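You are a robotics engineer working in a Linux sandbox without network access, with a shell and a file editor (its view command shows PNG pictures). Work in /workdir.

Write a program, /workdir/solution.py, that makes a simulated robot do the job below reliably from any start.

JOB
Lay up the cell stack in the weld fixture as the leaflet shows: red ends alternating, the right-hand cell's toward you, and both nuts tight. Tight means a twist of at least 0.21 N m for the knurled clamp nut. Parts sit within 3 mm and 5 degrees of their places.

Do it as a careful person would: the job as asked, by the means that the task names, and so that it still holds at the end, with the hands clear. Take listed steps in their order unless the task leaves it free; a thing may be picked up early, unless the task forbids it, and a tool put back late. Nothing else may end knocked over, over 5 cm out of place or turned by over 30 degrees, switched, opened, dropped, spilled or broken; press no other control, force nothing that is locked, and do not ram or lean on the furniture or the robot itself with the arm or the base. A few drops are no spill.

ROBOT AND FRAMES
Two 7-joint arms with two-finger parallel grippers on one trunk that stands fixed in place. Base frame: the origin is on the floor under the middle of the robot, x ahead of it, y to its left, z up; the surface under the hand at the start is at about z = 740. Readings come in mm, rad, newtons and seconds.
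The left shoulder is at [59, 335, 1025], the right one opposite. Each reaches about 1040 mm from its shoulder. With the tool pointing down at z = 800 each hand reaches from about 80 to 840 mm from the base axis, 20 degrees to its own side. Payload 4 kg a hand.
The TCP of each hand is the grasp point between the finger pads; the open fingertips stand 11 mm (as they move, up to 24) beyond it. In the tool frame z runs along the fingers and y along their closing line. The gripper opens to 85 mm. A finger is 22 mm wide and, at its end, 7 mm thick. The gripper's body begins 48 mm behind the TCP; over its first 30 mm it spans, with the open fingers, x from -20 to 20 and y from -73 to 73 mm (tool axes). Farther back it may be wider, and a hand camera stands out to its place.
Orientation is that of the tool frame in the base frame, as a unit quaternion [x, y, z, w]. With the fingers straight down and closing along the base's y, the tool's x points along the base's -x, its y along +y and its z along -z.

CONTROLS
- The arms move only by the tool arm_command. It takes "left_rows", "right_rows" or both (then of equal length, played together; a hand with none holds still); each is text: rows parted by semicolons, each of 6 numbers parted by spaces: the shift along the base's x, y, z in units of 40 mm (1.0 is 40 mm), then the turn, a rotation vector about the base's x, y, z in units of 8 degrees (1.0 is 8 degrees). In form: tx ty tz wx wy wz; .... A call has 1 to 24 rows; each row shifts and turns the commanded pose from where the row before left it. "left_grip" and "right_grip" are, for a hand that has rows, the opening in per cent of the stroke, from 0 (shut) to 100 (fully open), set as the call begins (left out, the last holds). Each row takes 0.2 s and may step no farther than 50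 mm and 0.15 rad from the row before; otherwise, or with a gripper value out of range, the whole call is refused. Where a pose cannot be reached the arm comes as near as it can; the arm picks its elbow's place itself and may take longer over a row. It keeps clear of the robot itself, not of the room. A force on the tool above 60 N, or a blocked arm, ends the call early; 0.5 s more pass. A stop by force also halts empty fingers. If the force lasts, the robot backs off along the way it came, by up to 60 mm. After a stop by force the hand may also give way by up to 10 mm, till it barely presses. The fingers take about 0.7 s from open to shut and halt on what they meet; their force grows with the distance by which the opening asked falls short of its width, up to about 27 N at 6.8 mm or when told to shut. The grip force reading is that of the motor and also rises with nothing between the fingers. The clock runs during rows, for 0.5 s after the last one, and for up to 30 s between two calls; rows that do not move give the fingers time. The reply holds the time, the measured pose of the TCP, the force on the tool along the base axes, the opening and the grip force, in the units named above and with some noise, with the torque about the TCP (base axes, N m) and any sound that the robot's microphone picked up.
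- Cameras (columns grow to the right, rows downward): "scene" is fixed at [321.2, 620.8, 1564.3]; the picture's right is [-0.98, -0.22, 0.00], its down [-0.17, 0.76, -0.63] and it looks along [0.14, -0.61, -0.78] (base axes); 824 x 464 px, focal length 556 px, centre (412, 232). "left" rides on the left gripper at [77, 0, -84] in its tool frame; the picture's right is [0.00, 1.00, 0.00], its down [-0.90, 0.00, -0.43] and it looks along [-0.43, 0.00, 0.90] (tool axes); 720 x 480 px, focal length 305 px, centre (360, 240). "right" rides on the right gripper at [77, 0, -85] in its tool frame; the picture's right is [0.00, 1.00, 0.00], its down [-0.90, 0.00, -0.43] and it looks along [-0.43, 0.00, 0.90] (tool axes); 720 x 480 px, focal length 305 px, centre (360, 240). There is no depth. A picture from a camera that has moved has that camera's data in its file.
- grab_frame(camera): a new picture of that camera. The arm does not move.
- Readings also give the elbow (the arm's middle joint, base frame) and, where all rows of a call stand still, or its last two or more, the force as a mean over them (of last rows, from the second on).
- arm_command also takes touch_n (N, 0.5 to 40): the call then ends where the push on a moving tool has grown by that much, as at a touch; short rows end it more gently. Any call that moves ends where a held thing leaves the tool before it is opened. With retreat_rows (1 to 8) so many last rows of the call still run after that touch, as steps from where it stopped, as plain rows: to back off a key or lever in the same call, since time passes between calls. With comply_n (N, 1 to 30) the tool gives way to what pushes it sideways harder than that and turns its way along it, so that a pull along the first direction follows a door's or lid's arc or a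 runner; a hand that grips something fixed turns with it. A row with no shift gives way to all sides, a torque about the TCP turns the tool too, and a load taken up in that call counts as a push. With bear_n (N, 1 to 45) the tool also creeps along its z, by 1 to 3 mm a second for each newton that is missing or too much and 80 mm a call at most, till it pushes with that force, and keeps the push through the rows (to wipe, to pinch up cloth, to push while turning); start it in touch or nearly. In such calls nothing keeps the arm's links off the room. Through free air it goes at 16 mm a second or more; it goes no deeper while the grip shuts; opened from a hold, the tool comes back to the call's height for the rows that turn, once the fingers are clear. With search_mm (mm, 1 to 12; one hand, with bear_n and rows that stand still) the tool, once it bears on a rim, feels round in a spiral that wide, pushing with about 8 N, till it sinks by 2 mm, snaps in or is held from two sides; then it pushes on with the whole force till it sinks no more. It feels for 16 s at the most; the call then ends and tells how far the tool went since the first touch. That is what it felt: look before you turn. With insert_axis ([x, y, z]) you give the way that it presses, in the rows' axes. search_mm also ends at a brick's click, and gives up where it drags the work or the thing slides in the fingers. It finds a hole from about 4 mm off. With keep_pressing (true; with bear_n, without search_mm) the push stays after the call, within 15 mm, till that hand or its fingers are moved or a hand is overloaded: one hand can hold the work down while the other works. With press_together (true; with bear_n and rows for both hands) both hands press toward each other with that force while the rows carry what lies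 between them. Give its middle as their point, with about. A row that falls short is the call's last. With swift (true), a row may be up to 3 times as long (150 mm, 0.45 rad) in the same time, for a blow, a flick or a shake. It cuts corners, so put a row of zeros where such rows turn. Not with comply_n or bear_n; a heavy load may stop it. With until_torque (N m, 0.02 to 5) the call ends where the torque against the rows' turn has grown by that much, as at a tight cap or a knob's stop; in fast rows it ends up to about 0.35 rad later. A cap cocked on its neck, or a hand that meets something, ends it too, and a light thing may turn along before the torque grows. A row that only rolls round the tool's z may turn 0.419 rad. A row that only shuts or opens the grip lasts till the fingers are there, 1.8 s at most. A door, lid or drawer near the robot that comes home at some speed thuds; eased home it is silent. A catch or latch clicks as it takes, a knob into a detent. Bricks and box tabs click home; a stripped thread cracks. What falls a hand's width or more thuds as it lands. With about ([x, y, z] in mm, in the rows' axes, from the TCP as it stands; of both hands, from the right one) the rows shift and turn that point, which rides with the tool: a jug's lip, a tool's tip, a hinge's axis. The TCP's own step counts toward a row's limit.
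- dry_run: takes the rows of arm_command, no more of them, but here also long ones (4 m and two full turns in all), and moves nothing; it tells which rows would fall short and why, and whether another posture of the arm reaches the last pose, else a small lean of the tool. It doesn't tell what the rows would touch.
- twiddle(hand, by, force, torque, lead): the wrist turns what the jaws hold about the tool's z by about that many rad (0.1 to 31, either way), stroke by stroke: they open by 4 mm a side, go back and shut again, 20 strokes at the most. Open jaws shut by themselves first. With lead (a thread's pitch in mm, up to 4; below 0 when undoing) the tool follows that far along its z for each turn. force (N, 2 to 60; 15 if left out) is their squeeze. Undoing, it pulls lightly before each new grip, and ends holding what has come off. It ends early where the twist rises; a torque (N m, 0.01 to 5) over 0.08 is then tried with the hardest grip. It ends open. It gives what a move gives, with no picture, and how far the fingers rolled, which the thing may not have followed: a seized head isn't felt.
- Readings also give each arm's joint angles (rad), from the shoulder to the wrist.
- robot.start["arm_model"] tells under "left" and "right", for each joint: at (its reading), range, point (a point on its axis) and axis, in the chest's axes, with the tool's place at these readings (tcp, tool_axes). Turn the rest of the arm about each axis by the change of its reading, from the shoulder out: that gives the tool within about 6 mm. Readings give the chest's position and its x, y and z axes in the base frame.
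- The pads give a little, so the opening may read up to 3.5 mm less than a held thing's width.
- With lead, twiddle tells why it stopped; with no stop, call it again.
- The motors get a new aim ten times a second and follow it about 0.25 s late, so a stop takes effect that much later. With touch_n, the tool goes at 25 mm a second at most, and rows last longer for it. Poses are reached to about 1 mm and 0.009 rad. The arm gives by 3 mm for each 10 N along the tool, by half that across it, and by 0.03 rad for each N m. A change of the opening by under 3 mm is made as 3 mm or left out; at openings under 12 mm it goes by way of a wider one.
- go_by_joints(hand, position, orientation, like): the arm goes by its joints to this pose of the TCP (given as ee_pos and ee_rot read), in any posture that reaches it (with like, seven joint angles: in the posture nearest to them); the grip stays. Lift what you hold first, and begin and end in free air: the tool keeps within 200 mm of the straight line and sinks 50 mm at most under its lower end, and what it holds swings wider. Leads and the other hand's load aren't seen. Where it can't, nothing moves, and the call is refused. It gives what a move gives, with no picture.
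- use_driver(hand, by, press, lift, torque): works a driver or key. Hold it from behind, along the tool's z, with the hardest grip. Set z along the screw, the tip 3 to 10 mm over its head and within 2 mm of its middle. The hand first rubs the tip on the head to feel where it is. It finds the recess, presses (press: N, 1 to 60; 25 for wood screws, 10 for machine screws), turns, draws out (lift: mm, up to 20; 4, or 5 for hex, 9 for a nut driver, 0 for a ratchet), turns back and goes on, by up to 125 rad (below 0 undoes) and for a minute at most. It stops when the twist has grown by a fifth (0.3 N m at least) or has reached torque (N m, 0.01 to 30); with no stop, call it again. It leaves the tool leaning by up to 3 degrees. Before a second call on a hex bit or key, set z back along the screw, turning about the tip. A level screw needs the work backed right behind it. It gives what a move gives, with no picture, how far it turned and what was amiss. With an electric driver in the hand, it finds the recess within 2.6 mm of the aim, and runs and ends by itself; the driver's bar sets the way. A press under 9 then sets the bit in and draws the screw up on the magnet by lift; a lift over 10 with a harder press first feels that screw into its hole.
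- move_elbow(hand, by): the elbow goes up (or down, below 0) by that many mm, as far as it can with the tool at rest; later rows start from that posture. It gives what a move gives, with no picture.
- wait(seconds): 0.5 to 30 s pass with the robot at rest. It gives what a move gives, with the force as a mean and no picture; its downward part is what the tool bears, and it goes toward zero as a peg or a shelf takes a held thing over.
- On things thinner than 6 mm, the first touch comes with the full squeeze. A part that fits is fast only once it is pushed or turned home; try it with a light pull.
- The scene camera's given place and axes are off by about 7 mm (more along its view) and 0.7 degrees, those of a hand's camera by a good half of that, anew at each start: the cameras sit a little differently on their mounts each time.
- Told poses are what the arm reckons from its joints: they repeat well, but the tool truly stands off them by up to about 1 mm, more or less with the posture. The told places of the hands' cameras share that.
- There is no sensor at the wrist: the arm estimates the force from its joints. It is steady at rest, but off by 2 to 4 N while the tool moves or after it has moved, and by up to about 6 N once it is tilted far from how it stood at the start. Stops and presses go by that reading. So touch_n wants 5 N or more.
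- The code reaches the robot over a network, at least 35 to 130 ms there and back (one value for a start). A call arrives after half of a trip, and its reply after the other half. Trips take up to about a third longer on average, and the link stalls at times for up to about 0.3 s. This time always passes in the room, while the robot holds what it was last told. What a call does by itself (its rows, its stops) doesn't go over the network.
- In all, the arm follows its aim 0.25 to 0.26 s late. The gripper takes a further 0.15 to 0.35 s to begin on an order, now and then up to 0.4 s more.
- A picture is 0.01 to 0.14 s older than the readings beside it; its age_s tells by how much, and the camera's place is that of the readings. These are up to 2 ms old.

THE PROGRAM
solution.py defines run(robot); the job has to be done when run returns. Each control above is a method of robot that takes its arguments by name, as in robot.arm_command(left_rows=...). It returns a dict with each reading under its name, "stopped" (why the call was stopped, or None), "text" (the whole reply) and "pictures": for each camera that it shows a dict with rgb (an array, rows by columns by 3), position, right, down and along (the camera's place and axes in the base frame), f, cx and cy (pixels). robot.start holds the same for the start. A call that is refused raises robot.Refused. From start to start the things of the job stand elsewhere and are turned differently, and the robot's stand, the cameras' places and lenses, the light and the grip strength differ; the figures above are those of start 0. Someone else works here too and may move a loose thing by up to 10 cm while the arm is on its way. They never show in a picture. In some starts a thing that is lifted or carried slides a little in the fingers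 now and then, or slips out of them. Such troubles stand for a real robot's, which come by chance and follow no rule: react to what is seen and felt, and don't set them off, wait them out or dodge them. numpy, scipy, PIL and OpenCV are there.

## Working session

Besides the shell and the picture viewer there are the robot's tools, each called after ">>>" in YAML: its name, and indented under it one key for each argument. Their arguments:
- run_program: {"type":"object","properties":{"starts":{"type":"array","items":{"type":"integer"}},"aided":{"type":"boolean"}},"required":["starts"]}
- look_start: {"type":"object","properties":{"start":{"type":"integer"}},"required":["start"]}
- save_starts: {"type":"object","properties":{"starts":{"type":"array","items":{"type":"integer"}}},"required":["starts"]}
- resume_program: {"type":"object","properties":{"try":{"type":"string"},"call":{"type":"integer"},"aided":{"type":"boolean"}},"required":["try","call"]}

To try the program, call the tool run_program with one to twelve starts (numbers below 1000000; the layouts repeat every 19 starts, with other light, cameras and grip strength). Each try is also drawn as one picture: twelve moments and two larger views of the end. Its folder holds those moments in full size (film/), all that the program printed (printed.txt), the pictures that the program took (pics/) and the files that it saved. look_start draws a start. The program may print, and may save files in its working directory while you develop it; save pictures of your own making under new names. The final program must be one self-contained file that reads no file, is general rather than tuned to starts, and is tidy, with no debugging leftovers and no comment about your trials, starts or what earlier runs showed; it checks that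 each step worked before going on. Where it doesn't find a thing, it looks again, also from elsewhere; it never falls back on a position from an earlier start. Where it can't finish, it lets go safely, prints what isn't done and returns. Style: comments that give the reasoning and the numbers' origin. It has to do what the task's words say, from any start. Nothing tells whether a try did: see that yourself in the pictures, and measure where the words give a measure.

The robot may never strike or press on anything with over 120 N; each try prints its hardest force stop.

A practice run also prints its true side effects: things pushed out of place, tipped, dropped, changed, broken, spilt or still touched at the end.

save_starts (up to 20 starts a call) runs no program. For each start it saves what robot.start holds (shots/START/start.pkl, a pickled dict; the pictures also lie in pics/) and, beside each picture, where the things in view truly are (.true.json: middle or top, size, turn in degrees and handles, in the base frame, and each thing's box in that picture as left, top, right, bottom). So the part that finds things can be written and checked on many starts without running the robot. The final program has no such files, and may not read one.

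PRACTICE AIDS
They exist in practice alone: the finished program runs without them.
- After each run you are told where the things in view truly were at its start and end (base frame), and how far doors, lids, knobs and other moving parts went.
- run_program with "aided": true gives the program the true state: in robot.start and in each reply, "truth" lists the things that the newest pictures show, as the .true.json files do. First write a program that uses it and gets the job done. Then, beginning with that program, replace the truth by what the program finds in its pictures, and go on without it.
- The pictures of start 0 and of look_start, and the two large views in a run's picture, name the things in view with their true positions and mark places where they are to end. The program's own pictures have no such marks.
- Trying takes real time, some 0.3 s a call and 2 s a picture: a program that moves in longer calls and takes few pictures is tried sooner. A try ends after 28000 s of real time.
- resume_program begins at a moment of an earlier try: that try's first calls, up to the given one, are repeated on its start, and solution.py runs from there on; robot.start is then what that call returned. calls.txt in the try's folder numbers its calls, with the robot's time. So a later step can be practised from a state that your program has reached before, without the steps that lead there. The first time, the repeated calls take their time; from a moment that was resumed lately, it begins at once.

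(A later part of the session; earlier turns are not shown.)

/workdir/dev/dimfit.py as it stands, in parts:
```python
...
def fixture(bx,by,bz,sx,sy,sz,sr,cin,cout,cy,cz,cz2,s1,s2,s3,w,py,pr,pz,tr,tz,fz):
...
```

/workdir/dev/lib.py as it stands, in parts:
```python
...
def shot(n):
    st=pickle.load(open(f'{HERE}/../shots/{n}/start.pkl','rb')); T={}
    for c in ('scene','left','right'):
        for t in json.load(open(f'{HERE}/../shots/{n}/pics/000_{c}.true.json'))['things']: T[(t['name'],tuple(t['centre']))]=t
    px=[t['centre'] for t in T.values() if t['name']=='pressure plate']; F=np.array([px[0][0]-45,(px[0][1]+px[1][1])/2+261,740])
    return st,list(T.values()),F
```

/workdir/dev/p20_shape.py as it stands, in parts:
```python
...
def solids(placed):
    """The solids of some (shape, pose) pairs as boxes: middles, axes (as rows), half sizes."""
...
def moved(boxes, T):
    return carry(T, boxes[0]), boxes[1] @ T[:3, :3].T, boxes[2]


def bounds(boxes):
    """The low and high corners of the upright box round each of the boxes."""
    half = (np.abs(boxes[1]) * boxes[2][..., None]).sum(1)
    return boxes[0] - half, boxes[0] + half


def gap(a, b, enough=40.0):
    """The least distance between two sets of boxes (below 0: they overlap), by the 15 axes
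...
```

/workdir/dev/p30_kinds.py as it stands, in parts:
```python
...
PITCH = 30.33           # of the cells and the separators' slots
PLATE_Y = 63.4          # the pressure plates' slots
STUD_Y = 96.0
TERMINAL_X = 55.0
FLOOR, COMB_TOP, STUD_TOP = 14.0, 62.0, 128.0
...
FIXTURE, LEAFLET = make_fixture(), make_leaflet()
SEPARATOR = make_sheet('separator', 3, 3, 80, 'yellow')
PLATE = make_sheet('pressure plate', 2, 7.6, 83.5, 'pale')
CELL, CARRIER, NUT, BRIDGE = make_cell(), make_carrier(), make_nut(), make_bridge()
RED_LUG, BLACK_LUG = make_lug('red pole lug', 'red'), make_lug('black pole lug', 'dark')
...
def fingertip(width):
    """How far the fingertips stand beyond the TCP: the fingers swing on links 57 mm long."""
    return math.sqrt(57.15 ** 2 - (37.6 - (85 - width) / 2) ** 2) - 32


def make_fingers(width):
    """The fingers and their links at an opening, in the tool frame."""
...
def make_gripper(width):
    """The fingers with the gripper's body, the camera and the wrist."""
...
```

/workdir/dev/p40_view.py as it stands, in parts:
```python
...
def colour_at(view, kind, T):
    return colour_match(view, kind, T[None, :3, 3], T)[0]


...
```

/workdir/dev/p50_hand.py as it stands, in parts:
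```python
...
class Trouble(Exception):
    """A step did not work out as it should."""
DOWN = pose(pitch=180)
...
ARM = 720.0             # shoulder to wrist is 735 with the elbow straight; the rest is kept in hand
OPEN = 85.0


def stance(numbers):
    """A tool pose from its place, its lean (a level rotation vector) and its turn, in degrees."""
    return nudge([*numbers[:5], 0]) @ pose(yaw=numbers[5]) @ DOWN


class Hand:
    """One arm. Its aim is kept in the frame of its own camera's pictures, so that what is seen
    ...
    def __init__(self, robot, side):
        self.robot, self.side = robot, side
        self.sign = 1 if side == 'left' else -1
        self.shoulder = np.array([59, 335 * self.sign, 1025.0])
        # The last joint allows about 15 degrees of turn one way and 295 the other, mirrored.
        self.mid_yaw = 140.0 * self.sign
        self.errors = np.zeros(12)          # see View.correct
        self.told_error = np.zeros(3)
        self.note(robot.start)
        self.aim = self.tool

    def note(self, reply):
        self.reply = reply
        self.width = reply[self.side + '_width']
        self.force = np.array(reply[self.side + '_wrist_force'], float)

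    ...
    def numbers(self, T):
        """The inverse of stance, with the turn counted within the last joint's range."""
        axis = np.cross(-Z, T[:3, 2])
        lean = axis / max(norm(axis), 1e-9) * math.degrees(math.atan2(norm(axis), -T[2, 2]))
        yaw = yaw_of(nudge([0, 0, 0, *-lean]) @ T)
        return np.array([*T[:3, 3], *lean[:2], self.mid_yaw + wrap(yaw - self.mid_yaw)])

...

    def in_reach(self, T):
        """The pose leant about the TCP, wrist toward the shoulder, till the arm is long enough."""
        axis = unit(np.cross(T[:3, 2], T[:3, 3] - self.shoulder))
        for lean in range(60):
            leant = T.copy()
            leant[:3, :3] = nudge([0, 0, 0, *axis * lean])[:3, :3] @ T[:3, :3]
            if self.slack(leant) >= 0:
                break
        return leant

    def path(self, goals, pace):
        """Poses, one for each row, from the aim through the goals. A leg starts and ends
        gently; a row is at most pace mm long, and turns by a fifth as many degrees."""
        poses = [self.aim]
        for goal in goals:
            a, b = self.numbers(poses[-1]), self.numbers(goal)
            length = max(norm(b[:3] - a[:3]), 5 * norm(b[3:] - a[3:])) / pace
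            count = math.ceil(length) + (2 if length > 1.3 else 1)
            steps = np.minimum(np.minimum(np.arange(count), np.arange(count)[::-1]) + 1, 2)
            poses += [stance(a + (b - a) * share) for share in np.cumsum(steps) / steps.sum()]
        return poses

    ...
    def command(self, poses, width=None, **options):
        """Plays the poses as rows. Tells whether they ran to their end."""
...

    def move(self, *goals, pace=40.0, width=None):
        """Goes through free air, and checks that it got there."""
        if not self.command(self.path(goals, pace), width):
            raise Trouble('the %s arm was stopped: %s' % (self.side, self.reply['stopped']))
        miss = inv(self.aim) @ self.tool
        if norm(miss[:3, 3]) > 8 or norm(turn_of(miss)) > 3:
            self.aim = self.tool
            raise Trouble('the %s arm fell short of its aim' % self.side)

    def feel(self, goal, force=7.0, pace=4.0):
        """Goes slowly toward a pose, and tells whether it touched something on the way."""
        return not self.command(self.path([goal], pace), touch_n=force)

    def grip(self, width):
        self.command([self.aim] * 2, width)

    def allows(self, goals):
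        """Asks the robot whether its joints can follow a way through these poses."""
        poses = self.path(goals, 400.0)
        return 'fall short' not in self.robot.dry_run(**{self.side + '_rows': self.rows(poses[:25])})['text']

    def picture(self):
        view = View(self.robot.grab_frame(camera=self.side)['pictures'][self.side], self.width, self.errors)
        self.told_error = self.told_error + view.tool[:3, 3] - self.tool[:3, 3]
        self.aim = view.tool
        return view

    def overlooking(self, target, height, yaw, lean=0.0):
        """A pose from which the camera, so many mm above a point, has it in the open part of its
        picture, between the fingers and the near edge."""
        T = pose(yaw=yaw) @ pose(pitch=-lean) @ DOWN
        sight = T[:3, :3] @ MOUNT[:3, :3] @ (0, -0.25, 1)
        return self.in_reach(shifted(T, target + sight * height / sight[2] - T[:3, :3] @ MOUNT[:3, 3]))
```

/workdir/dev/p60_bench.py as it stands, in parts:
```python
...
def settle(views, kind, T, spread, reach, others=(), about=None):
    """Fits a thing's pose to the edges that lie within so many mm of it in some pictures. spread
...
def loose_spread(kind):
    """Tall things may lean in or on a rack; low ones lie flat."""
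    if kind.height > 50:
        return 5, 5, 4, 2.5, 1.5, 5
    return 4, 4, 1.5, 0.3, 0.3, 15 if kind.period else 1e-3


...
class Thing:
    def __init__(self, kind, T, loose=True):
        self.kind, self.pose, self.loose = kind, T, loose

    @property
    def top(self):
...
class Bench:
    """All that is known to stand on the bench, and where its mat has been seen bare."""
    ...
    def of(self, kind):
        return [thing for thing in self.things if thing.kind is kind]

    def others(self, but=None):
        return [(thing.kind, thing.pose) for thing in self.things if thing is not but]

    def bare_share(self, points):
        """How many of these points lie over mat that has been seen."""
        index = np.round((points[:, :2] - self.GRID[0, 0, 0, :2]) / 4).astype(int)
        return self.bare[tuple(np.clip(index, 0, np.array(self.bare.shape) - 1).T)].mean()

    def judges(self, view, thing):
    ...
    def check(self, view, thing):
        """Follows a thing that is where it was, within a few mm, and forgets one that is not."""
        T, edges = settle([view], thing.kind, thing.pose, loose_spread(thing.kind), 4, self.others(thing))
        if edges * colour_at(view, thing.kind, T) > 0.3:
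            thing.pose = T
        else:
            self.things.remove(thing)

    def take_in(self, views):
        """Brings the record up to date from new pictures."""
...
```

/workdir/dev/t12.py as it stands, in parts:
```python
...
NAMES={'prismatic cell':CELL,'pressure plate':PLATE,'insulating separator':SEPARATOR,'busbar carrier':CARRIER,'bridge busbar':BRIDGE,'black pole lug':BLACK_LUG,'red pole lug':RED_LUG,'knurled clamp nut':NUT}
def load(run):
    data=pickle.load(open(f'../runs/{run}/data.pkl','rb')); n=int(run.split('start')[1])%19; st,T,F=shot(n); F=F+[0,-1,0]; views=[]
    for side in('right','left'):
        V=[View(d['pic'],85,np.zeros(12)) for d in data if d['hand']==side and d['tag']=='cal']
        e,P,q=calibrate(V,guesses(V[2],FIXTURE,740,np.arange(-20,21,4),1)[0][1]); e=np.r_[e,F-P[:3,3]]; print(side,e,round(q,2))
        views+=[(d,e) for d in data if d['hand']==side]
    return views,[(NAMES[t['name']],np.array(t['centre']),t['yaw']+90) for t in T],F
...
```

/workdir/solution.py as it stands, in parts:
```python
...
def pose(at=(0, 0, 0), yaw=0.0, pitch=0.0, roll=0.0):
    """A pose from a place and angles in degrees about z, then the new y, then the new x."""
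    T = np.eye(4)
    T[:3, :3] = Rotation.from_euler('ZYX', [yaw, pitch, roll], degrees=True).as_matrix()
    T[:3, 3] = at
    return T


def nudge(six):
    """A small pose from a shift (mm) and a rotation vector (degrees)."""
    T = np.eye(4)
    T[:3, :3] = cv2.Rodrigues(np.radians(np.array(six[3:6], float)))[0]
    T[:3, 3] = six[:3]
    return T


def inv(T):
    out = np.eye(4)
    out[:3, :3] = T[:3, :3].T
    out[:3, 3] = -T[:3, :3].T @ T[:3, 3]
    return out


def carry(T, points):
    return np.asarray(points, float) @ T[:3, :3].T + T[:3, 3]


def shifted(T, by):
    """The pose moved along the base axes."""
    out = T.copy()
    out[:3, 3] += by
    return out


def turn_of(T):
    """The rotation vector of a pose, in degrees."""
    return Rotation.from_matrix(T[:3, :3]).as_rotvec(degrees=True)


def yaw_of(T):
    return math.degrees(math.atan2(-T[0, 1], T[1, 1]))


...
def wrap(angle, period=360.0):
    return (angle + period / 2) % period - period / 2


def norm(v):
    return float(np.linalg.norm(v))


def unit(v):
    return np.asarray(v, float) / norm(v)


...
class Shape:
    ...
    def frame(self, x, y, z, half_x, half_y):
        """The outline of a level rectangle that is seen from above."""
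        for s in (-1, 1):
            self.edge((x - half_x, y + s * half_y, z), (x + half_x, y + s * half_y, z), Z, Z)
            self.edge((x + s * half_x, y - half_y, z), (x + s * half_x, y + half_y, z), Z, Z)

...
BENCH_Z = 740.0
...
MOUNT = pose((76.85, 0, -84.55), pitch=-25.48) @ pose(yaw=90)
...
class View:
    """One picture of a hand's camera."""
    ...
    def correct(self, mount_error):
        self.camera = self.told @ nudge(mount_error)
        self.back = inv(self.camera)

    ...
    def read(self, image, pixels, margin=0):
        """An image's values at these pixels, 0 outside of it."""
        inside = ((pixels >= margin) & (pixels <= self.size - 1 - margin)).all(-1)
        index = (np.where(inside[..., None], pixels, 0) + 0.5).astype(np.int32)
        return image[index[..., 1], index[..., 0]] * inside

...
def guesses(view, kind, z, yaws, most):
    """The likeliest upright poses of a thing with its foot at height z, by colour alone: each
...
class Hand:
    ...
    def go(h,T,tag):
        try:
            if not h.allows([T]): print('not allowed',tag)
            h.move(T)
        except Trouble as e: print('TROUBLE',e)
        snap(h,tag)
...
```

View /workdir/v/m.png

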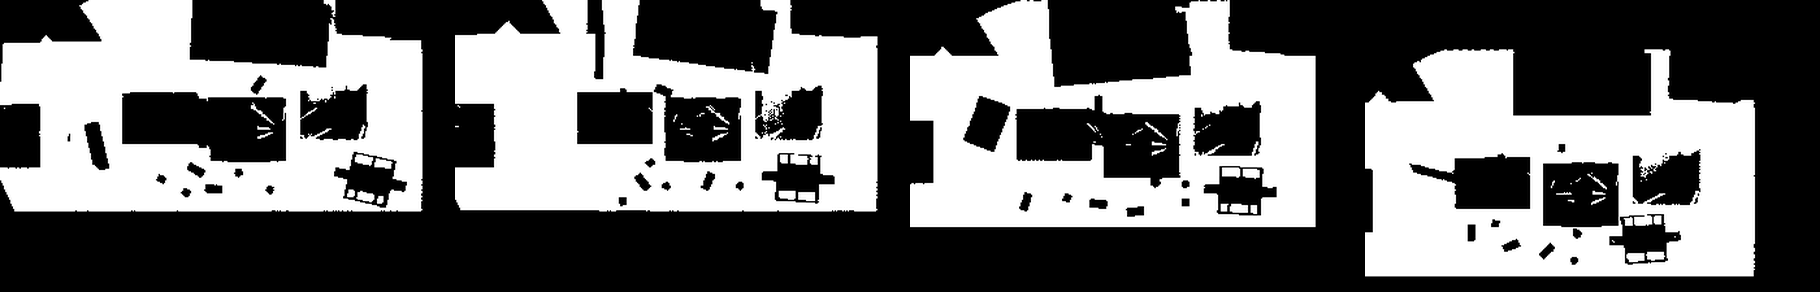

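```bash
cd /workdir/dev; python3 - <<'EOF'
def edit(f,*pairs):
    s=open(f).read()
    for a,b in pairs:
        assert s.count(a)==1,(f,a,s.count(a))
        s=s.replace(a,b)
    open(f,'w').write(s)
edit('p30_kinds.py',("(37.6 - (85 - width) / 2) ** 2) - 32","(36.6 - (85 - width) / 2) ** 2) - 32.9"))
edit('p50_hand.py',
("OPEN = 85.0\n","OPEN = 85.0\nCLEAR_Z = BENCH_Z + 150     # 20 mm over the studs and the finished stack\n"),
("        self.note(robot.start)\n","        self.far_x = math.inf               # it crosses the bench no farther out than this\n        self.load = self.hold = None        # the thing it holds, and the tool's pose in that thing's frame\n        self.note(robot.start)\n"),
('''    def in_reach(self, T):
        """The pose leant about the TCP, wrist toward the shoulder, till the arm is long enough."""
        axis = unit(np.cross(T[:3, 2], T[:3, 3] - self.shoulder))
        for lean in range(60):
            leant = T.copy()
            leant[:3, :3] = nudge([0, 0, 0, *axis * lean])[:3, :3] @ T[:3, :3]
            if self.slack(leant) >= 0:
                break
        return leant
''','''    def in_reach(self, T, about, most=60):
        """The pose leant about a point, wrist toward the shoulder, till the arm is long enough."""
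        axis = unit(np.cross(T[:3, 2], about - self.shoulder))
        for lean in range(most + 1):
            leant = nudge([*about, *axis * lean]) @ shifted(T, -about)
            if self.slack(leant) >= 0:
                break
        return leant

    def aloft(self, T):
        """The pose over T at which the fingers and their load clear all that is on the bench."""
        bulk = solids([(make_fingers(self.width), np.eye(4))] + ([(self.load.kind, inv(self.hold))] if self.load else []))
        for _ in range(3):
            T = shifted(T, max(0, CLEAR_Z - bounds(moved(bulk, T))[0][:, 2].min()) * Z)
            T = self.in_reach(T, T[:3, 3])
        return T
'''),
('''    def path(self, goals, pace):
        """Poses, one for each row, from the aim through the goals. A leg starts and ends
        gently; a row is at most pace mm long, and turns by a fifth as many degrees."""
        poses = [self.aim]
''','''    def path(self, goals, pace):
        """Poses, one for each row, from the aim through the goals. A leg starts and ends
        gently; a row is at most pace mm long, and turns by a fifth as many degrees."""
        poses = [self.aim]
'''),
('''    def move(self, *goals, pace=40.0, width=None):
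        """Goes through free air, and checks that it got there."""
        if not self.command(self.path(goals, pace), width):
''','''    def follow(self, poses, width=None):
        """Goes through free air, and checks that it got there."""
        if not self.command(poses, width):
'''),
('''    def feel(self, goal''','''    def move(self, goal, pace=30.0, width=None):
        self.follow(self.path([goal], pace), width)

    def travel(self, goal, width=None):
        """Goes up, across and down to a pose; the fingers change their opening up there."""
        up, over = self.aloft(self.aim), self.aloft(goal)
        if norm(up - self.aim) > 1:
            self.move(up)
        way = [shifted(T, (self.far_x - T[0, 3]) * X) for T in (up, over) if T[0, 3] > self.far_x]
        if norm(over[:2, 3] - up[:2, 3]) < 120:
            way = []
        self.follow([self.aim] + [self.aloft(T) for T in self.path([*way, over], 33.0)[1:]], width)
        if norm(over - goal) > 1:
            self.move(goal)

    def feel(self, goal'''),
("        return self.in_reach(shifted(T, target + sight * height / sight[2] - T[:3, :3] @ MOUNT[:3, 3]))",
 "        T = shifted(T, target + sight * height / sight[2] - T[:3, :3] @ MOUNT[:3, 3])\n        return self.aloft(self.in_reach(T, target))"),
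("        self.aim = view.tool\n","        self.aim = view.tool\n        if self.load:\n            self.load.pose = view.tool @ inv(self.hold)\n"),
)
edit('p60_bench.py',
('''        index = np.round((points[:, :2] - self.GRID[0, 0, 0, :2]) / 4).astype(int)
        return self.bare[tuple(np.clip(index, 0, np.array(self.bare.shape) - 1).T)].mean()
''','''        index = np.round((points[..., :2] - self.GRID[0, 0, 0, :2]) / 4).astype(int)
        index = np.clip(index, 0, np.array(self.bare.shape) - 1)
        return self.bare[index[..., 0], index[..., 1]].mean(-1)

    def add_leaflet(self, fixture):
        """The leaflet stands where its foot best fills the gap in the mat behind the fixture."""
        def points(xs, ys):
            return np.array(list(itertools.product(xs, ys, [0])), float)

        places = carry(fixture, points(range(120, 340, 4), range(-150, 150, 8)))
        inside = points((6, 40), range(-205, 206, 10))
        outside = np.r_[points([-4], range(-205, 206, 10)), points(range(5, 60, 5), (-222, 222))]
        fits = []
        for yaw in np.arange(-20, 20.1, 1.5):
            shares = [self.bare_share(places[:, None] + carry(pose(yaw=yaw), some)) for some in (outside, inside)]
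            score = shares[0] - shares[1]
            fits.append((score.max(), yaw, score.argmax()))
        _, yaw, best = max(fits)
        self.things.append(Thing(LEAFLET, pose(places[best], yaw), loose=False))
'''),
("        self.kind, self.pose, self.loose = kind, T, loose\n","        self.kind, self.pose, self.loose = kind, T, loose\n        self.snags = []         # turns of the hand at which the fingers failed to get round it\n"),
)
EOF
cat > p70_plan.py <<'EOF'


# ---------------------------------------------------------------- the leaflet's steps

class Place:
    """Where a thing belongs. entry: from how high over its seat it runs in its guides."""

    def __init__(self, name, kind, at, entry, yaw=0):
        self.name, self.kind, self.pose, self.entry = name, kind, pose(at, yaw), entry
        self.thing = None

    def poses(self, T):
        """All the poses in which the thing sits right, with the fixture at T."""
        return [T @ self.pose @ pose(yaw=turn) for turn in range(0, 360, self.kind.period or 90)]


CARRIER_Z, TERMINAL_Z = FLOOR + 91, FLOOR + 94.2


def make_steps():
    """The leaflet's steps 2 to 6. The robot stands on the fixture's -x side, so the right-hand
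    cell is the one at -y, and its red end is toward the robot at a turn of 180 degrees."""
    sides = (('left', 1), ('right', -1))
    sheets = [Place('middle separator', SEPARATOR, (0, 0, FLOOR), COMB_TOP - FLOOR)]
    sheets += [Place(side + ' separator', SEPARATOR, (0, a * PITCH, FLOOR), COMB_TOP - FLOOR) for side, a in sides]
    sheets += [Place(side + ' plate', PLATE, (0, a * PLATE_Y, FLOOR), COMB_TOP - FLOOR) for side, a in sides]
    # The cells that have to be turned round go first, while the separators can still give way.
    cells = [Place('cell %d from the right' % (n + 1), CELL, (0, (n - 1.5) * PITCH, FLOOR), PLATE.height, 180 * (1 - n % 2))
             for n in (2, 0, 1, 3)]
    carrier = [Place('carrier', CARRIER, (0, 0, CARRIER_Z), STUD_TOP - CARRIER_Z)]
    nuts = [Place(side + ' nut', NUT, (0, a * STUD_Y, STUD_TOP), 0) for side, a in sides]
    bars = [Place('far %s bridge' % side, BRIDGE, (TERMINAL_X, a * PITCH, TERMINAL_Z), 5) for side, a in sides]
    bars += [Place('near bridge', BRIDGE, (-TERMINAL_X, 0, TERMINAL_Z), 5),
             Place('black lug', BLACK_LUG, (-TERMINAL_X, 1.5 * PITCH, TERMINAL_Z), 5),
             Place('red lug', RED_LUG, (-TERMINAL_X, -1.5 * PITCH, TERMINAL_Z), 5)]
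    return sheets + cells + carrier + nuts + bars


# ---------------------------------------------------------------- ways to hold and move a thing

class Grasp:
    """A way to hold a thing: the fingers close along the y of a frame that is turned by yaw, and
    reach down to the height `low` on it. lean tips the wrist toward the camera's side."""

    def __init__(self, kind, yaw, width, low, lean, cost):
        self.yaw, self.width, self.low, self.lean, self.cost = yaw, width, low, lean, cost
        self.frame = pose((0, 0, (low + kind.height) / 2), yaw)
        sine, cosine = abs(math.sin(math.radians(lean))), math.cos(math.radians(lean))
        beyond = ((kind.height - low) / 2 - 11 * sine) / cosine     # the fingers are 22 mm wide
        self.pose = self.frame @ pose(pitch=-lean) @ DOWN @ pose((0, 0, beyond - fingertip(width)))


def make_grasps(kind, sides, lows, best_lean):
    return [Grasp(kind, yaw, width, low, lean, abs(lean - best_lean) / 12 + (lean / 25) ** 4 + lows.index(low))
            for yaw, width in sides for low in lows for lean in range(-36, 37, 6)]


ROUND = range(0, 360, 30)
GRASPS = {SEPARATOR: make_grasps(SEPARATOR, ((0, 3), (180, 3)), (58,), 18),
          PLATE: make_grasps(PLATE, ((0, 8), (180, 8)), (64, 72), 18),
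          CELL: make_grasps(CELL, ((0, 26), (180, 26)), (77,), 12),
          CARRIER: make_grasps(CARRIER, ((90, 18.5), (270, 18.5)), (11,), 0),
          NUT: make_grasps(NUT, [(yaw, 30) for yaw in ROUND], (4,), 0),
          BRIDGE: make_grasps(BRIDGE, ((0, 16), (180, 16), (90, 24), (270, 24)), (7.5,), 0),
          RED_LUG: make_grasps(RED_LUG, [(yaw, 15.5) for yaw in ROUND], (7.5,), 0),
          BLACK_LUG: make_grasps(BLACK_LUG, [(yaw, 15.5) for yaw in ROUND], (7.5,), 0)}


def opening(width, play):
    """Openings under 12 mm are reached by way of a wider one, so none is used."""
    return max(14.0, width + play)


PICK_PLAY, PUT_PLAY = 14.0, 8.0


def strain(hand, T):
    """A cost for coming near the end of the arm's reach or of its last joint's turn."""
    slack, turn = hand.slack(T), abs(hand.numbers(T)[5] - hand.mid_yaw)
    return math.inf if slack < 0 or turn > 155 else max(0, 1 - slack / 20) + max(0, turn - 140) / 15


def clearance(T, width, play, obstacles):
    """The room that the gripper has at a pose, both shut on a thing and opened from it."""
    return gap(solids([(make_gripper(w), T) for w in (width, opening(width, play))]), obstacles, 10.0)


def crowding(room):
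    return math.inf if room < 1.0 else max(0, 8 - room) / 3


def pick_pose(hand, grasp, T):
    """A far thing may be taken a little askew; the fingers square it up as they shut."""
    return hand.in_reach(T @ grasp.pose, carry(T, grasp.frame[:3, 3]), 8)


def pick_costs(hands, kind, T, obstacles, snags=()):
    """What it costs to take up a thing at T, for each hand and grasp that can."""
    costs = {}
    for hand, grasp in itertools.product(hands, GRASPS[kind]):
        if hand.slack(T @ grasp.pose) > -45:
            tool = pick_pose(hand, grasp, T)
            cost = strain(hand, tool) + norm(turn_of(inv(tool) @ T @ grasp.pose))
            cost += sum(5 for yaw in snags if abs(wrap(yaw_of(tool) - yaw, 180)) < 35)
            if cost < math.inf:
                cost += crowding(clearance(tool, grasp.width, PICK_PLAY, obstacles))
            if cost < math.inf:
                costs[hand, grasp] = cost + grasp.cost
    return costs


def put_costs(holds, T, entry, obstacles, short=0.0):
    """The same for setting a thing down at T, or letting it go so many mm short of that."""
    costs = {}
    for hand, grasp in holds:
        tool = T @ grasp.pose
        cost = strain(hand, shifted(tool, (entry + 15) * Z))
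        if cost < math.inf:
            cost += crowding(clearance(shifted(tool, short * Z), grasp.width, PUT_PLAY, obstacles))
        if cost < math.inf:
            costs[hand, grasp] = cost
    return costs


def place_costs(holds, place, fixture, obstacles):
    """The least cost of filling a place, and the thing's pose there, for each hand and grasp."""
    if place.kind is NUT:       # it is spun down about the tool's axis, and the wrist needs room to turn
        holds = [(hand, grasp) for hand, grasp in holds if grasp.lean == 0]
    best = {}
    for T in place.poses(fixture):
        for (hand, grasp), cost in put_costs(holds, T, place.entry, obstacles, 20 * (place.kind is CELL)).items():
            if place.kind is NUT:
                cost += abs(hand.numbers(T @ grasp.pose)[5] - hand.mid_yaw) / 40
            if cost < best.get((hand, grasp), (math.inf,))[0]:
                best[hand, grasp] = cost, T
    return best


class Move:
    def __init__(self, cost, hand, grasp, thing, goal):
        self.cost, self.hand, self.grasp, self.thing, self.goal = cost, hand, grasp, thing, goal


def direct_moves(hands, bench, thing, place, fixture):
    """The ways to take a thing to its place in one go."""
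    obstacles = solids(bench.others(thing))
    picks = pick_costs(hands, thing.kind, thing.pose, obstacles, thing.snags)
    return [Move(picks[hold] + cost, *hold, thing, T)
            for hold, (cost, T) in place_costs(picks, place, fixture, obstacles).items()]


def free_spots(bench, thing, fixture):
    """Poses on bare mat with room round them, those nearest to the fixture's front first."""
    low, high = (corner for corner in bounds(solids([(thing.kind, np.eye(4))])))
    low, high = low.min(0) - 12, high.max(0) + 12
    foot = np.array(list(itertools.product(np.arange(low[0], high[0] + 4, 5), np.arange(low[1], high[1] + 4, 5), [0])))
    places = carry(fixture, list(itertools.product(range(-300, 61, 20), range(-400, 501, 20), [0])))
    places = places[np.argsort(np.linalg.norm(places - carry(fixture, (-190, 0, 0)), axis=1))]
    yaws = range(0, thing.kind.period or 90, 90)
    bare = np.array([bench.bare_share(places[:, None] + carry(pose(yaw=yaw), foot)) == 1 for yaw in yaws])
    obstacles = solids(bench.others(thing))
    for i, j in zip(*np.nonzero(bare.T)):
        T = pose(places[i], yaws[j])
        if gap(solids([(thing.kind, T)]), obstacles) > 20:
            yield T


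def staging_moves(hands, bench, thing, place, fixture):
    """The ways to take a thing to a free spot from which it can go to its place."""
    obstacles = solids(bench.others(thing))
    picks = pick_costs(hands, thing.kind, thing.pose, obstacles, thing.snags)
    finals = place_costs(list(itertools.product(hands, GRASPS[thing.kind])), place, fixture, obstacles)
    moves, spots = [], 0
    for T in free_spots(bench, thing, fixture) if picks and finals else ():
        puts = put_costs(picks, T, 0, obstacles)
        again = pick_costs(hands, thing.kind, T, obstacles) if puts else {}
        rest = min((again[hold] + finals[hold][0] for hold in again if hold in finals), default=None)
        if rest is not None:
            moves += [Move(picks[hold] + cost + rest, *hold, thing, T) for hold, cost in puts.items()]
            spots += 1
            if spots == 12:
                break
    return moves
EOF
cat > p80_job.py <<'EOF'


# ---------------------------------------------------------------- the job

class Job:
    def __init__(self, robot):
        self.robot = robot
        self.hands = [Hand(robot, 'right'), Hand(robot, 'left')]
        self.bench = Bench()
        self.places = make_steps()
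        self.fixture = None
        self.busy = None        # the hand that is out over the bench

    # ------------------------------------------------------------ looking round

    def park(self, hand):
        hand.travel(stance([330, 400 * hand.sign, 1050, 0, 0, 20 * hand.sign]), OPEN)

    def use(self, hand):
        """Only one hand is over the bench at a time."""
        for other in self.hands:
            if other is not hand and self.busy in (other, None):
                self.park(other)
        self.busy = hand

    def look(self, hand, target, height, yaw, lean=0.0):
        self.use(hand)
        hand.travel(hand.overlooking(target, height, yaw, lean), OPEN)
        return hand.picture()

    def spot_fixture(self):
        views = [View(self.robot.start['pictures'][hand.side], OPEN, hand.errors) for hand in self.hands]
        found = [one for view in views for one in guesses(view, FIXTURE, BENCH_Z, np.arange(-20, 21, 4), 1)]
        return max(found, key=lambda one: one[0])[1]

    def calibrate(self, hand, T):
        """Measures a hand's camera against the fixture, seen from three sides."""
        views = [self.look(hand, carry(T, (0, 0, 30)), 260, hand.sign * yaw, lean)
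                 for yaw, lean in ((5, 15), (90, 0), (180, -20))]
        errors, T, quality = calibrate(views, guesses(views[2], FIXTURE, BENCH_Z, np.arange(-20, 21, 4), 1)[0][1])
        if self.fixture is None:
            self.fixture = Thing(FIXTURE, pose((*T[:2, 3], BENCH_Z), yaw_of(T)), loose=False)
            self.bench.things.append(self.fixture)
        hand.errors = np.r_[errors, self.fixture.pose[:3, 3] - T[:3, 3]]
        log('calibrated', hand.side, hand.errors, quality, show(T))  # dbg
        for view in views:
            view.correct(hand.errors)
        return views

    def sweep(self, hand):
        """Pictures of a hand's half of the bench: behind the fixture, the rack, and the front."""
        s, middle = hand.sign, self.fixture.pose[:3, 3]
        back, front = ((200, 420), (420, 170)) if s > 0 else ((0, -260), (-290, -60))
        stations = [((120, y, 0), 320, 180, -22) for y in back] + [((40, 270 * s, 50), 290, 5, 0)]
        stations += [((-150, y, 0), 320, 5, -8) for y in front]
        return [self.look(hand, middle + at, height, s * yaw, lean) for at, height, yaw, lean in stations]

    def survey(self):
        T, views = self.spot_fixture(), []
        for hand in self.hands:
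            views += self.calibrate(hand, T) + self.sweep(hand)
            T = self.fixture.pose
        self.bench.take_in(views)
        self.bench.add_leaflet(T)
        for hand in self.hands:
            hand.far_x = T[0, 3] + 120
        for thing in self.bench.things: log('  found', thing.kind.name, show(thing.pose))  # dbg

    # ------------------------------------------------------------ taking up

    def inspect(self, move):
        """Looks at a thing from close above, and tells whether it is still where it was."""
        hand, thing = move.hand, move.thing
        before = thing.pose
        yaw = hand.numbers(pick_pose(hand, move.grasp, before))[5]
        view = self.look(hand, thing.top, 190, yaw, min(max(move.grasp.lean, -12), 12))
        self.bench.check(view, thing)
        self.bench.take_in([view])
        change = inv(before) @ thing.pose
        log('  inspect', thing in self.bench.things, show(change))  # dbg
        return view if thing in self.bench.things and norm(change[:3, 3]) < 5 and norm(turn_of(change)) < 5 else None

    def pick(self, move, view):
        hand, grasp, thing = move.hand, move.grasp, move.thing
        kind = thing.kind
        over = (kind.height - grasp.low + 8) * Z
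        hand.travel(shifted(pick_pose(hand, grasp, thing.pose), over), opening(grasp.width, PICK_PLAY))
        close = hand.picture()
        T, edges = settle([view, close], kind, thing.pose, loose_spread(kind), 2.5, self.bench.others(thing))
        log('  hover', round(edges, 2), round(colour_at(close, kind, T), 2), show(inv(thing.pose) @ T), show(T))  # dbg
        if edges < 0.25:
            raise Trouble('the %s is no longer where it was' % kind.name)
        thing.pose = T
        tool = pick_pose(hand, grasp, T)
        hand.move(shifted(tool, over - 3 * Z))
        if hand.feel(tool) and hand.tool[2, 3] > tool[2, 3] + 2.5:
            thing.snags.append(yaw_of(tool))
            raise Trouble('the fingers met something beside the %s' % kind.name)
        hand.grip(0)
        log('  gripped', hand.width, hand.reply[hand.side + '_finger_force'], hand.force, show(inv(tool) @ hand.tool))  # dbg
        if not max(grasp.width - 5, 0.5) < hand.width < grasp.width + 2.5:
            hand.grip(opening(grasp.width, PICK_PLAY))
            raise Trouble('the fingers did not shut on the %s as they should' % kind.name)
        # The pads square the thing up, so only its place and its pitch between them are left open.
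        T = inv(T @ grasp.frame) @ hand.tool
        hand.hold = grasp.frame @ pose((T[0, 3], 0, T[2, 3]), pitch=math.degrees(math.atan2(-T[0, 2], -T[2, 2]))) @ DOWN
        hand.load, hand.grasp, thing.loose = thing, grasp, False
        hand.move(shifted(hand.aim, 30 * Z), 10.0)
        log('  lifted', hand.width, hand.force)  # dbg

    # ------------------------------------------------------------ setting down

    def sight(self, hand, goal, anchor):
        """Takes a picture, and from it measures both how the thing sits in the fingers and where
        its goal is, so that the camera's and the arm's errors drop out."""
        view, thing = hand.picture(), hand.load
        spread = (3, 0.3, 3, 0.2, 4, 0.3 if thing.kind in (SEPARATOR, PLATE, CELL, CARRIER, BRIDGE) else 3)
        T, edges = settle([view], thing.kind, thing.pose, spread, 3, (), thing.pose @ hand.grasp.frame)
        log('  in hand', round(edges, 2), show(inv(thing.pose @ hand.grasp.frame) @ T @ hand.grasp.frame), 'w', hand.width)  # dbg
        thing.pose, hand.hold = T, inv(T) @ view.tool
        if anchor is None:
            return goal
        T, edges = settle([view], anchor.kind, anchor.pose, (1, 1, 1, 0.1, 0.1, 0.2), 2, self.bench.others(anchor),
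                          pose(carry(anchor.pose, (0, 0, 60 * (anchor.kind is FIXTURE)))))
        log('  anchor', round(edges, 2), show(inv(goal) @ T @ inv(anchor.pose) @ goal))  # dbg
        return T @ inv(anchor.pose) @ goal

    def let_go(self, hand, T):
        """Opens the fingers from a thing that is to rest at T, and draws them up off it."""
        thing, grasp = hand.load, hand.grasp
        hand.grip(opening(grasp.width, PUT_PLAY))
        thing.pose, hand.load = T, None
        hand.move(shifted(hand.aim, (thing.kind.height - grasp.low + 10) * Z), 8.0)

    def set_down(self, hand, goal):
        thing = hand.load
        hand.travel(shifted(goal @ hand.hold, 25 * Z))
        self.sight(hand, goal, None)
        hand.move(shifted(goal @ hand.hold, 6 * Z))
        hand.feel(shifted(goal @ hand.hold, -4 * Z))
        log('  set down', show(inv(goal) @ hand.tool @ inv(hand.hold)), hand.force)  # dbg
        self.let_go(hand, goal)
        thing.loose = True

    def line_up(self, hand, place, goal):
        """Brings the thing to just over its guides, and gives its goal as seen from there."""
        anchor = self.bench.of(CARRIER)[0] if place.kind in (BRIDGE, RED_LUG, BLACK_LUG) else self.fixture
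        hand.travel(shifted(goal @ hand.hold, (place.entry + 15) * Z))
        seen = self.sight(hand, goal, anchor)
        for height in (7, 4):
            hand.move(shifted(seen @ hand.hold, (place.entry + height) * Z))
            seen = self.sight(hand, goal, anchor)
            miss = inv(seen) @ hand.load.pose
            log('  miss', show(miss))  # dbg
            if norm(miss[:2, 3]) < 0.5 and norm(turn_of(miss)) < 0.5:
                break
        return seen

    def insert(self, hand, place, goal):
        thing, grasp = hand.load, hand.grasp
        seen = self.line_up(hand, place, goal)
        # Beside a neighbour the fingers can't follow a cell to the floor; it slides the last bit.
        obstacles = solids(self.bench.others(thing))
        short = next(z for z in range(40) if clearance(shifted(goal @ hand.hold, z * Z), grasp.width, PUT_PLAY, obstacles) > 1 or z == 39)
        hand.move(shifted(seen @ hand.hold, (place.entry + 1.5) * Z))
        touched = hand.feel(shifted(seen @ hand.hold, (short or -3) * Z), 8.0)
        left = (inv(seen) @ hand.tool @ inv(hand.hold))[2, 3]
        log('  fed', touched, 'short', short, show(inv(seen) @ hand.tool @ inv(hand.hold)), hand.force)  # dbg
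        if left > short + 3:
            hand.picture()  # dbg
            raise Trouble('the %s did not go in' % place.name)
        if place.kind is NUT:
            self.tighten(hand)
        self.let_go(hand, goal)
        place.thing = thing

    def tighten(self, hand):
        for _ in range(6):
            hand.note(self.robot.twiddle(hand=hand.side, by=31, force=20, torque=0.3, lead=1.25))
            hand.aim = hand.tool
            log('  twiddle', hand.reply['text'][:900], hand.numbers(hand.aim))  # dbg
            if 'twist' in hand.reply['text']:
                break

    def confirm(self, hand, place):
        thing = place.thing
        view = self.look(hand, thing.top, 170, hand.numbers(hand.aim)[5])
        T, edges = settle([view], thing.kind, thing.pose, (2, 1, 3, 0.5, 1, 2), 3, self.bench.others(thing))
        log('  confirm', round(edges, 2), show(inv(thing.pose) @ T))  # dbg
        if thing.kind is CARRIER:
            thing.pose = T

    # ------------------------------------------------------------ the steps

    def choose(self, moves, entry):
        """The cheapest of the moves that the arm's joints allow."""
        for move in sorted(moves, key=lambda move: move.cost)[:12]:
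            hand, take, leave = move.hand, pick_pose(move.hand, move.grasp, move.thing.pose), move.goal @ move.grasp.pose
            if hand.allows([hand.aloft(take), take, hand.aloft(take), hand.aloft(leave), shifted(leave, (entry + 15) * Z), leave]):
                return move
            log('  not allowed', hand.side, hand.numbers(take), hand.numbers(leave))  # dbg
        return None

    def advance(self, place):
        """Makes one move toward filling a place."""
        things = [thing for thing in self.bench.of(place.kind) if thing.loose]
        for planner in (direct_moves, staging_moves):
            moves = [move for thing in things for move in planner(self.hands, self.bench, thing, place, self.fixture.pose)]
            move = self.choose(moves, place.entry * (planner is direct_moves))
            if move:
                break
        else:
            raise Trouble('no %s can be reached' % place.kind.name)
        log(place.name, planner.__name__, move.hand.side, 'cost %.1f' % move.cost, 'grasp', move.grasp.yaw, move.grasp.lean, move.grasp.low, show(move.thing.pose), '->', show(move.goal))  # dbg
        view = self.inspect(move)
        if view:
            self.pick(move, view)
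            if planner is direct_moves:
                self.insert(move.hand, place, move.goal)
                self.confirm(move.hand, place)
            else:
                self.set_down(move.hand, move.goal)

    def do(self):
        self.survey()
        for place in self.places:
            for _ in range(6):
                if not place.thing:
                    self.advance(place)
        self.park(self.busy)


def run(robot):
    robot = Recorder(robot)  # dbg
    try:
        Job(robot).do()
    except Trouble as trouble:
        print('Not done:', trouble)
    finally:  # dbg
        robot.save()  # dbg
EOF
cat > p90_dbg.py <<'EOF'


import pickle, time  # dbg
np.set_printoptions(precision=2, suppress=True, linewidth=200)
CALLS = [0, 0.0]
def log(*a): print('[%d %.0fs]' % tuple(CALLS), *a)
def show(T): return '(%.2f %.2f %.2f | %.2f %.2f %.2f)' % (*T[:3, 3], *Rotation.from_matrix(T[:3, :3]).as_euler('ZYX', degrees=True)[::-1])
class Recorder:
    def __init__(self, robot):
        self.robot, self.start, self.tape, self.t0 = robot, robot.start, [], time.time()
        self.tape.append(('start', {}, self.thin(robot.start)))
    def thin(self, r):
        r = dict(r)
        if r.get('pictures'): r['pictures'] = {c: {k: v for k, v in p.items() if k != 'rgb'} for c, p in r['pictures'].items()}
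        return r
    def __getattr__(self, name):
        f = getattr(self.robot, name)
        if name == 'Refused': return f
        def call(**kw):
            try: r = f(**kw)
            except self.robot.Refused as e:
                self.tape.append((name, kw, str(e))); log('REFUSED', name, str(e)[:300]); raise
            self.tape.append((name, kw, self.thin(r))); CALLS[0] += 1; CALLS[1] = r.get('t', CALLS[1])
            extra = [l for l in r['text'].splitlines() if 'sound' in l.lower() or 'heard' in l.lower() or 'microph' in l.lower()]
            if extra or (r.get('stopped') and 'touch_n' not in kw): log('   !!', name, r.get('stopped'), extra)
            return r
        return call
    def save(self):
        if not getattr(self.robot, 'replay', False): pickle.dump(self.tape, open('tape.pkl', 'wb'))
        log('real time', round(time.time() - self.t0), 'cpu', round(time.process_time()))
EOF
cat > build.py <<'EOF'
import glob,sys
final='--final' in sys.argv
parts=sorted(glob.glob('/workdir/dev/p[0-9]*.py'))
src=''.join(open(f).read() for f in parts if not(final and 'dbg' in f))
if final: src=''.join(l for l in src.splitlines(True) if not l.rstrip().endswith('# dbg'))
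for extra in sys.argv[1:]:
    if extra!='--final': src+='\n\n'+open('/workdir/dev/'+extra).read()
open('/workdir/solution.py','w').write(src); compile(src,'s','exec'); print(len(src.splitlines()),'lines')
EOF
cat > ed.py <<'EOF'
def edit(f,*pairs):
    s=open(f).read()
    for a,b in pairs:
        assert s.count(a)==1,(f,a,s.count(a))
        s=s.replace(a,b)
    open(f,'w').write(s)
EOF
python3 build.py
cat > t20.py <<'EOF'
# offline planner test on true layouts
from lib import *
import sys
from t12 import NAMES
class R: pass
for n in (map(int,sys.argv[1:]) if len(sys.argv)>1 else range(19)):
    st,T,F=shot(n); r=R(); r.start=st; hands=[Hand(r,'right'),Hand(r,'left')]
    B=Bench(); B.bare[:]=True; Fp=pose(F); B.things.append(Thing(FIXTURE,Fp,False)); B.things.append(Thing(LEAFLET,pose(F+[205,10,0]),False))
    G=B.GRID[:,:,0]-F
    B.bare&=~((G[...,0]<-255)|((G[...,0]>-45)&(G[...,0]<115)&(G[...,1]>150)&(G[...,1]<390))|((abs(G[...,0]-45)<90)&(G[...,1]<-157)&(G[...,1]>-370))|((abs(G[...,0])<97)&(abs(G[...,1])<117)))
    for t in T:
        k=NAMES[t['name']]; c=np.array(t['centre'],float)
        if k is CELL and c[2]<770: continue
        h={CELL:47,SEPARATOR:40,PLATE:42}.get(k); z=c[2]-h if h else 740
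        B.things.append(Thing(k,pose((c[0],c[1],z),t['yaw']+90)))
    print('start',n,F); t0=time.time()
    for place in make_steps():
        for i in range(2):
            things=[t for t in B.of(place.kind) if t.loose]
            for pl in (direct_moves,staging_moves):
                mv=[m for t in things for m in pl(hands,B,t,place,Fp)]
                if mv: break
            if not mv:
                if things: print('   ',place.name,'NONE',[show(inv(Fp)@t.pose) for t in things])
                break
            m=min(mv,key=lambda m:m.cost)
            if pl is staging_moves or m.cost>4 or len(sys.argv)>1: print('   ',place.name,pl.__name__,m.hand.side,'%.1f'%m.cost,m.grasp.yaw,m.grasp.lean,m.grasp.low,show(inv(Fp)@m.thing.pose),show(inv(Fp)@m.goal))
            m.thing.pose=m.goal
            if pl is direct_moves:
                m.thing.loose=False
                if place.kind is NUT: m.thing.pose=shifted(m.goal,-15*Z)
                break
    print('  t',round(time.time()-t0))
EOF
python3 t20.py 0
```

```text
1353 lines
start 0 [ 597. -114.  740.]
    middle separator direct_moves right 0.3 0 18 58 (45.00 -220.00 6.00 | 0.00 0.00 0.00) (0.00 0.00 14.00 | 0.00 0.00 0.00)
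    left separator direct_moves right 1.0 0 18 58 (45.00 -262.00 6.00 | 0.00 0.00 0.00) (0.00 30.33 14.00 | 0.00 0.00 0.00)
    right separator direct_moves right 1.0 0 18 58 (45.00 -300.00 6.00 | 0.00 0.00 0.00) (0.00 -30.33 14.00 | 0.00 0.00 0.00)
    left plate direct_moves right 3.0 0 18 72 (45.00 -181.00 6.00 | 0.00 0.00 0.00) (0.00 63.40 14.00 | 0.00 0.00 0.00)
    right plate direct_moves right 3.0 0 18 72 (45.00 -341.00 6.00 | 0.00 0.00 0.00) (0.00 -63.40 14.00 | 0.00 0.00 0.00)
    cell 3 from the right direct_moves left 0.1 180 12 77 (35.00 356.00 6.00 | 0.00 0.00 0.00) (0.00 15.16 14.00 | 0.00 0.00 180.00)
    cell 1 from the right direct_moves right 0.1 0 12 77 (35.00 240.00 6.00 | 0.00 0.00 0.00) (0.00 -45.50 14.00 | 0.00 0.00 180.00)
    cell 2 from the right direct_moves right 0.7 0 12 77 (35.00 182.00 6.00 | 0.00 0.00 0.00) (0.00 -15.16 14.00 | 0.00 0.00 0.00)
    cell 4 from the right direct_moves left 0.7 0 12 77 (35.00 298.00 6.00 | 0.00 0.00 0.00) (0.00 45.50 14.00 | 0.00 0.00 0.00)
    carrier direct_moves right 0.0 90 0 11 (-137.00 -264.00 0.00 | 0.00 0.00 6.00) (0.00 0.00 105.00 | 0.00 0.00 0.00)
    left nut direct_moves left 0.5 300 0 4 (-151.00 71.00 0.00 | 0.00 0.00 70.00) (0.00 96.00 128.00 | 0.00 0.00 180.00)
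    far left bridge direct_moves right 1.8 90 0 7.5 (-180.00 254.00 0.00 | 0.00 0.00 29.00) (55.00 30.33 108.20 | 0.00 0.00 0.00)
    far right bridge direct_moves right 2.0 270 0 7.5 (-186.00 388.00 0.00 | 0.00 0.00 -70.00) (55.00 -30.33 108.20 | 0.00 0.00 0.00)
    near bridge direct_moves left 1.8 0 0 7.5 (13.00 462.00 0.00 | 0.00 0.00 129.00) (-55.00 0.00 108.20 | 0.00 0.00 0.00)
    black lug direct_moves right 1.8 0 0 7.5 (-94.00 188.00 0.00 | 0.00 0.00 110.00) (-55.00 45.50 108.20 | 0.00 0.00 0.00)
    red lug direct_moves right 1.8 240 0 7.5 (-202.00 131.00 0.00 | 0.00 0.00 33.00) (-55.00 -45.50 108.20 | 0.00 0.00 0.00)
  t 2
```

```bash
cd /workdir/dev; python3 t20.py
```

```text
start 0 [ 597. -114.  740.]
  t 2
start 1 [497. -64. 740.]
  t 3
start 2 [647. -64. 740.]
    cell 1 from the right direct_moves left 6.5 180 18 77 (35.00 298.00 6.00 | 0.00 0.00 0.00) (0.00 -45.50 14.00 | 0.00 0.00 180.00)
    cell 4 from the right staging_moves left 3.1 180 6 77 (20.00 138.00 0.00 | 0.00 0.00 0.00) (-200.00 -20.00 0.00 | 0.00 0.00 90.00)
    left nut staging_moves left 1.3 60 6 4 (-132.00 28.00 0.00 | 0.00 0.00 -50.00) (-200.00 0.00 0.00 | 0.00 0.00 0.00)
    near bridge NONE ['(139.00 -32.00 0.00 | 0.00 0.00 -125.00)']
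  t 5
start 3 [ 597. -114.  740.]
    red lug direct_moves left 4.2 270 -6 7.5 (110.00 124.00 0.00 | 0.00 0.00 -80.00) (-55.00 -45.50 108.20 | 0.00 0.00 180.00)
  t 2
start 4 [ 647. -114.  740.]
  t 2
start 5 [ 547. -164.  740.]
  t 2
start 6 [ 597. -114.  740.]
  t 2
start 7 [647. -64. 740.]
    cell 1 from the right direct_moves left 4.6 180 18 77 (133.00 409.00 0.00 | 0.00 0.00 93.00) (0.00 -45.50 14.00 | 0.00 0.00 180.00)
    left nut staging_moves right 1.3 300 -12 4 (-126.00 60.00 0.00 | 0.00 0.00 -103.00) (-200.00 0.00 0.00 | 0.00 0.00 0.00)
  t 5
start 8 [647. -64. 740.]
    near bridge direct_moves left 13.0 270 0 7.5 (121.00 121.00 0.00 | 0.00 0.00 -20.00) (-55.00 0.00 108.20 | 0.00 0.00 0.00)
  t 2
start 9 [597. -14. 740.]
    left nut staging_moves left 2.1 30 -12 4 (-114.00 -44.00 0.00 | 0.00 0.00 150.00) (-200.00 -60.00 0.00 | 0.00 0.00 0.00)
  t 5
start 10 [547. -64. 740.]
  t 2
start 11 [647. -14. 740.]
  t 2
start 12 [547. -14. 740.]
  t 2
start 13 [597. -64. 740.]
    black lug direct_moves left 6.5 330 -18 7.5 (138.00 86.00 0.00 | 0.00 0.00 108.00) (-55.00 45.49 108.20 | 0.00 0.00 180.00)
  t 2
start 14 [547. -64. 740.]
  t 2
start 15 [447.  36. 740.]
    left nut staging_moves right 1.3 120 -12 4 (-121.00 10.00 0.00 | 0.00 0.00 68.00) (-200.00 0.00 0.00 | 0.00 0.00 0.00)
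  t 5
start 16 [547. -64. 740.]
  t 2
start 17 [ 447. -164.  740.]
  t 3
start 18 [497. -64. 740.]
  t 3
```

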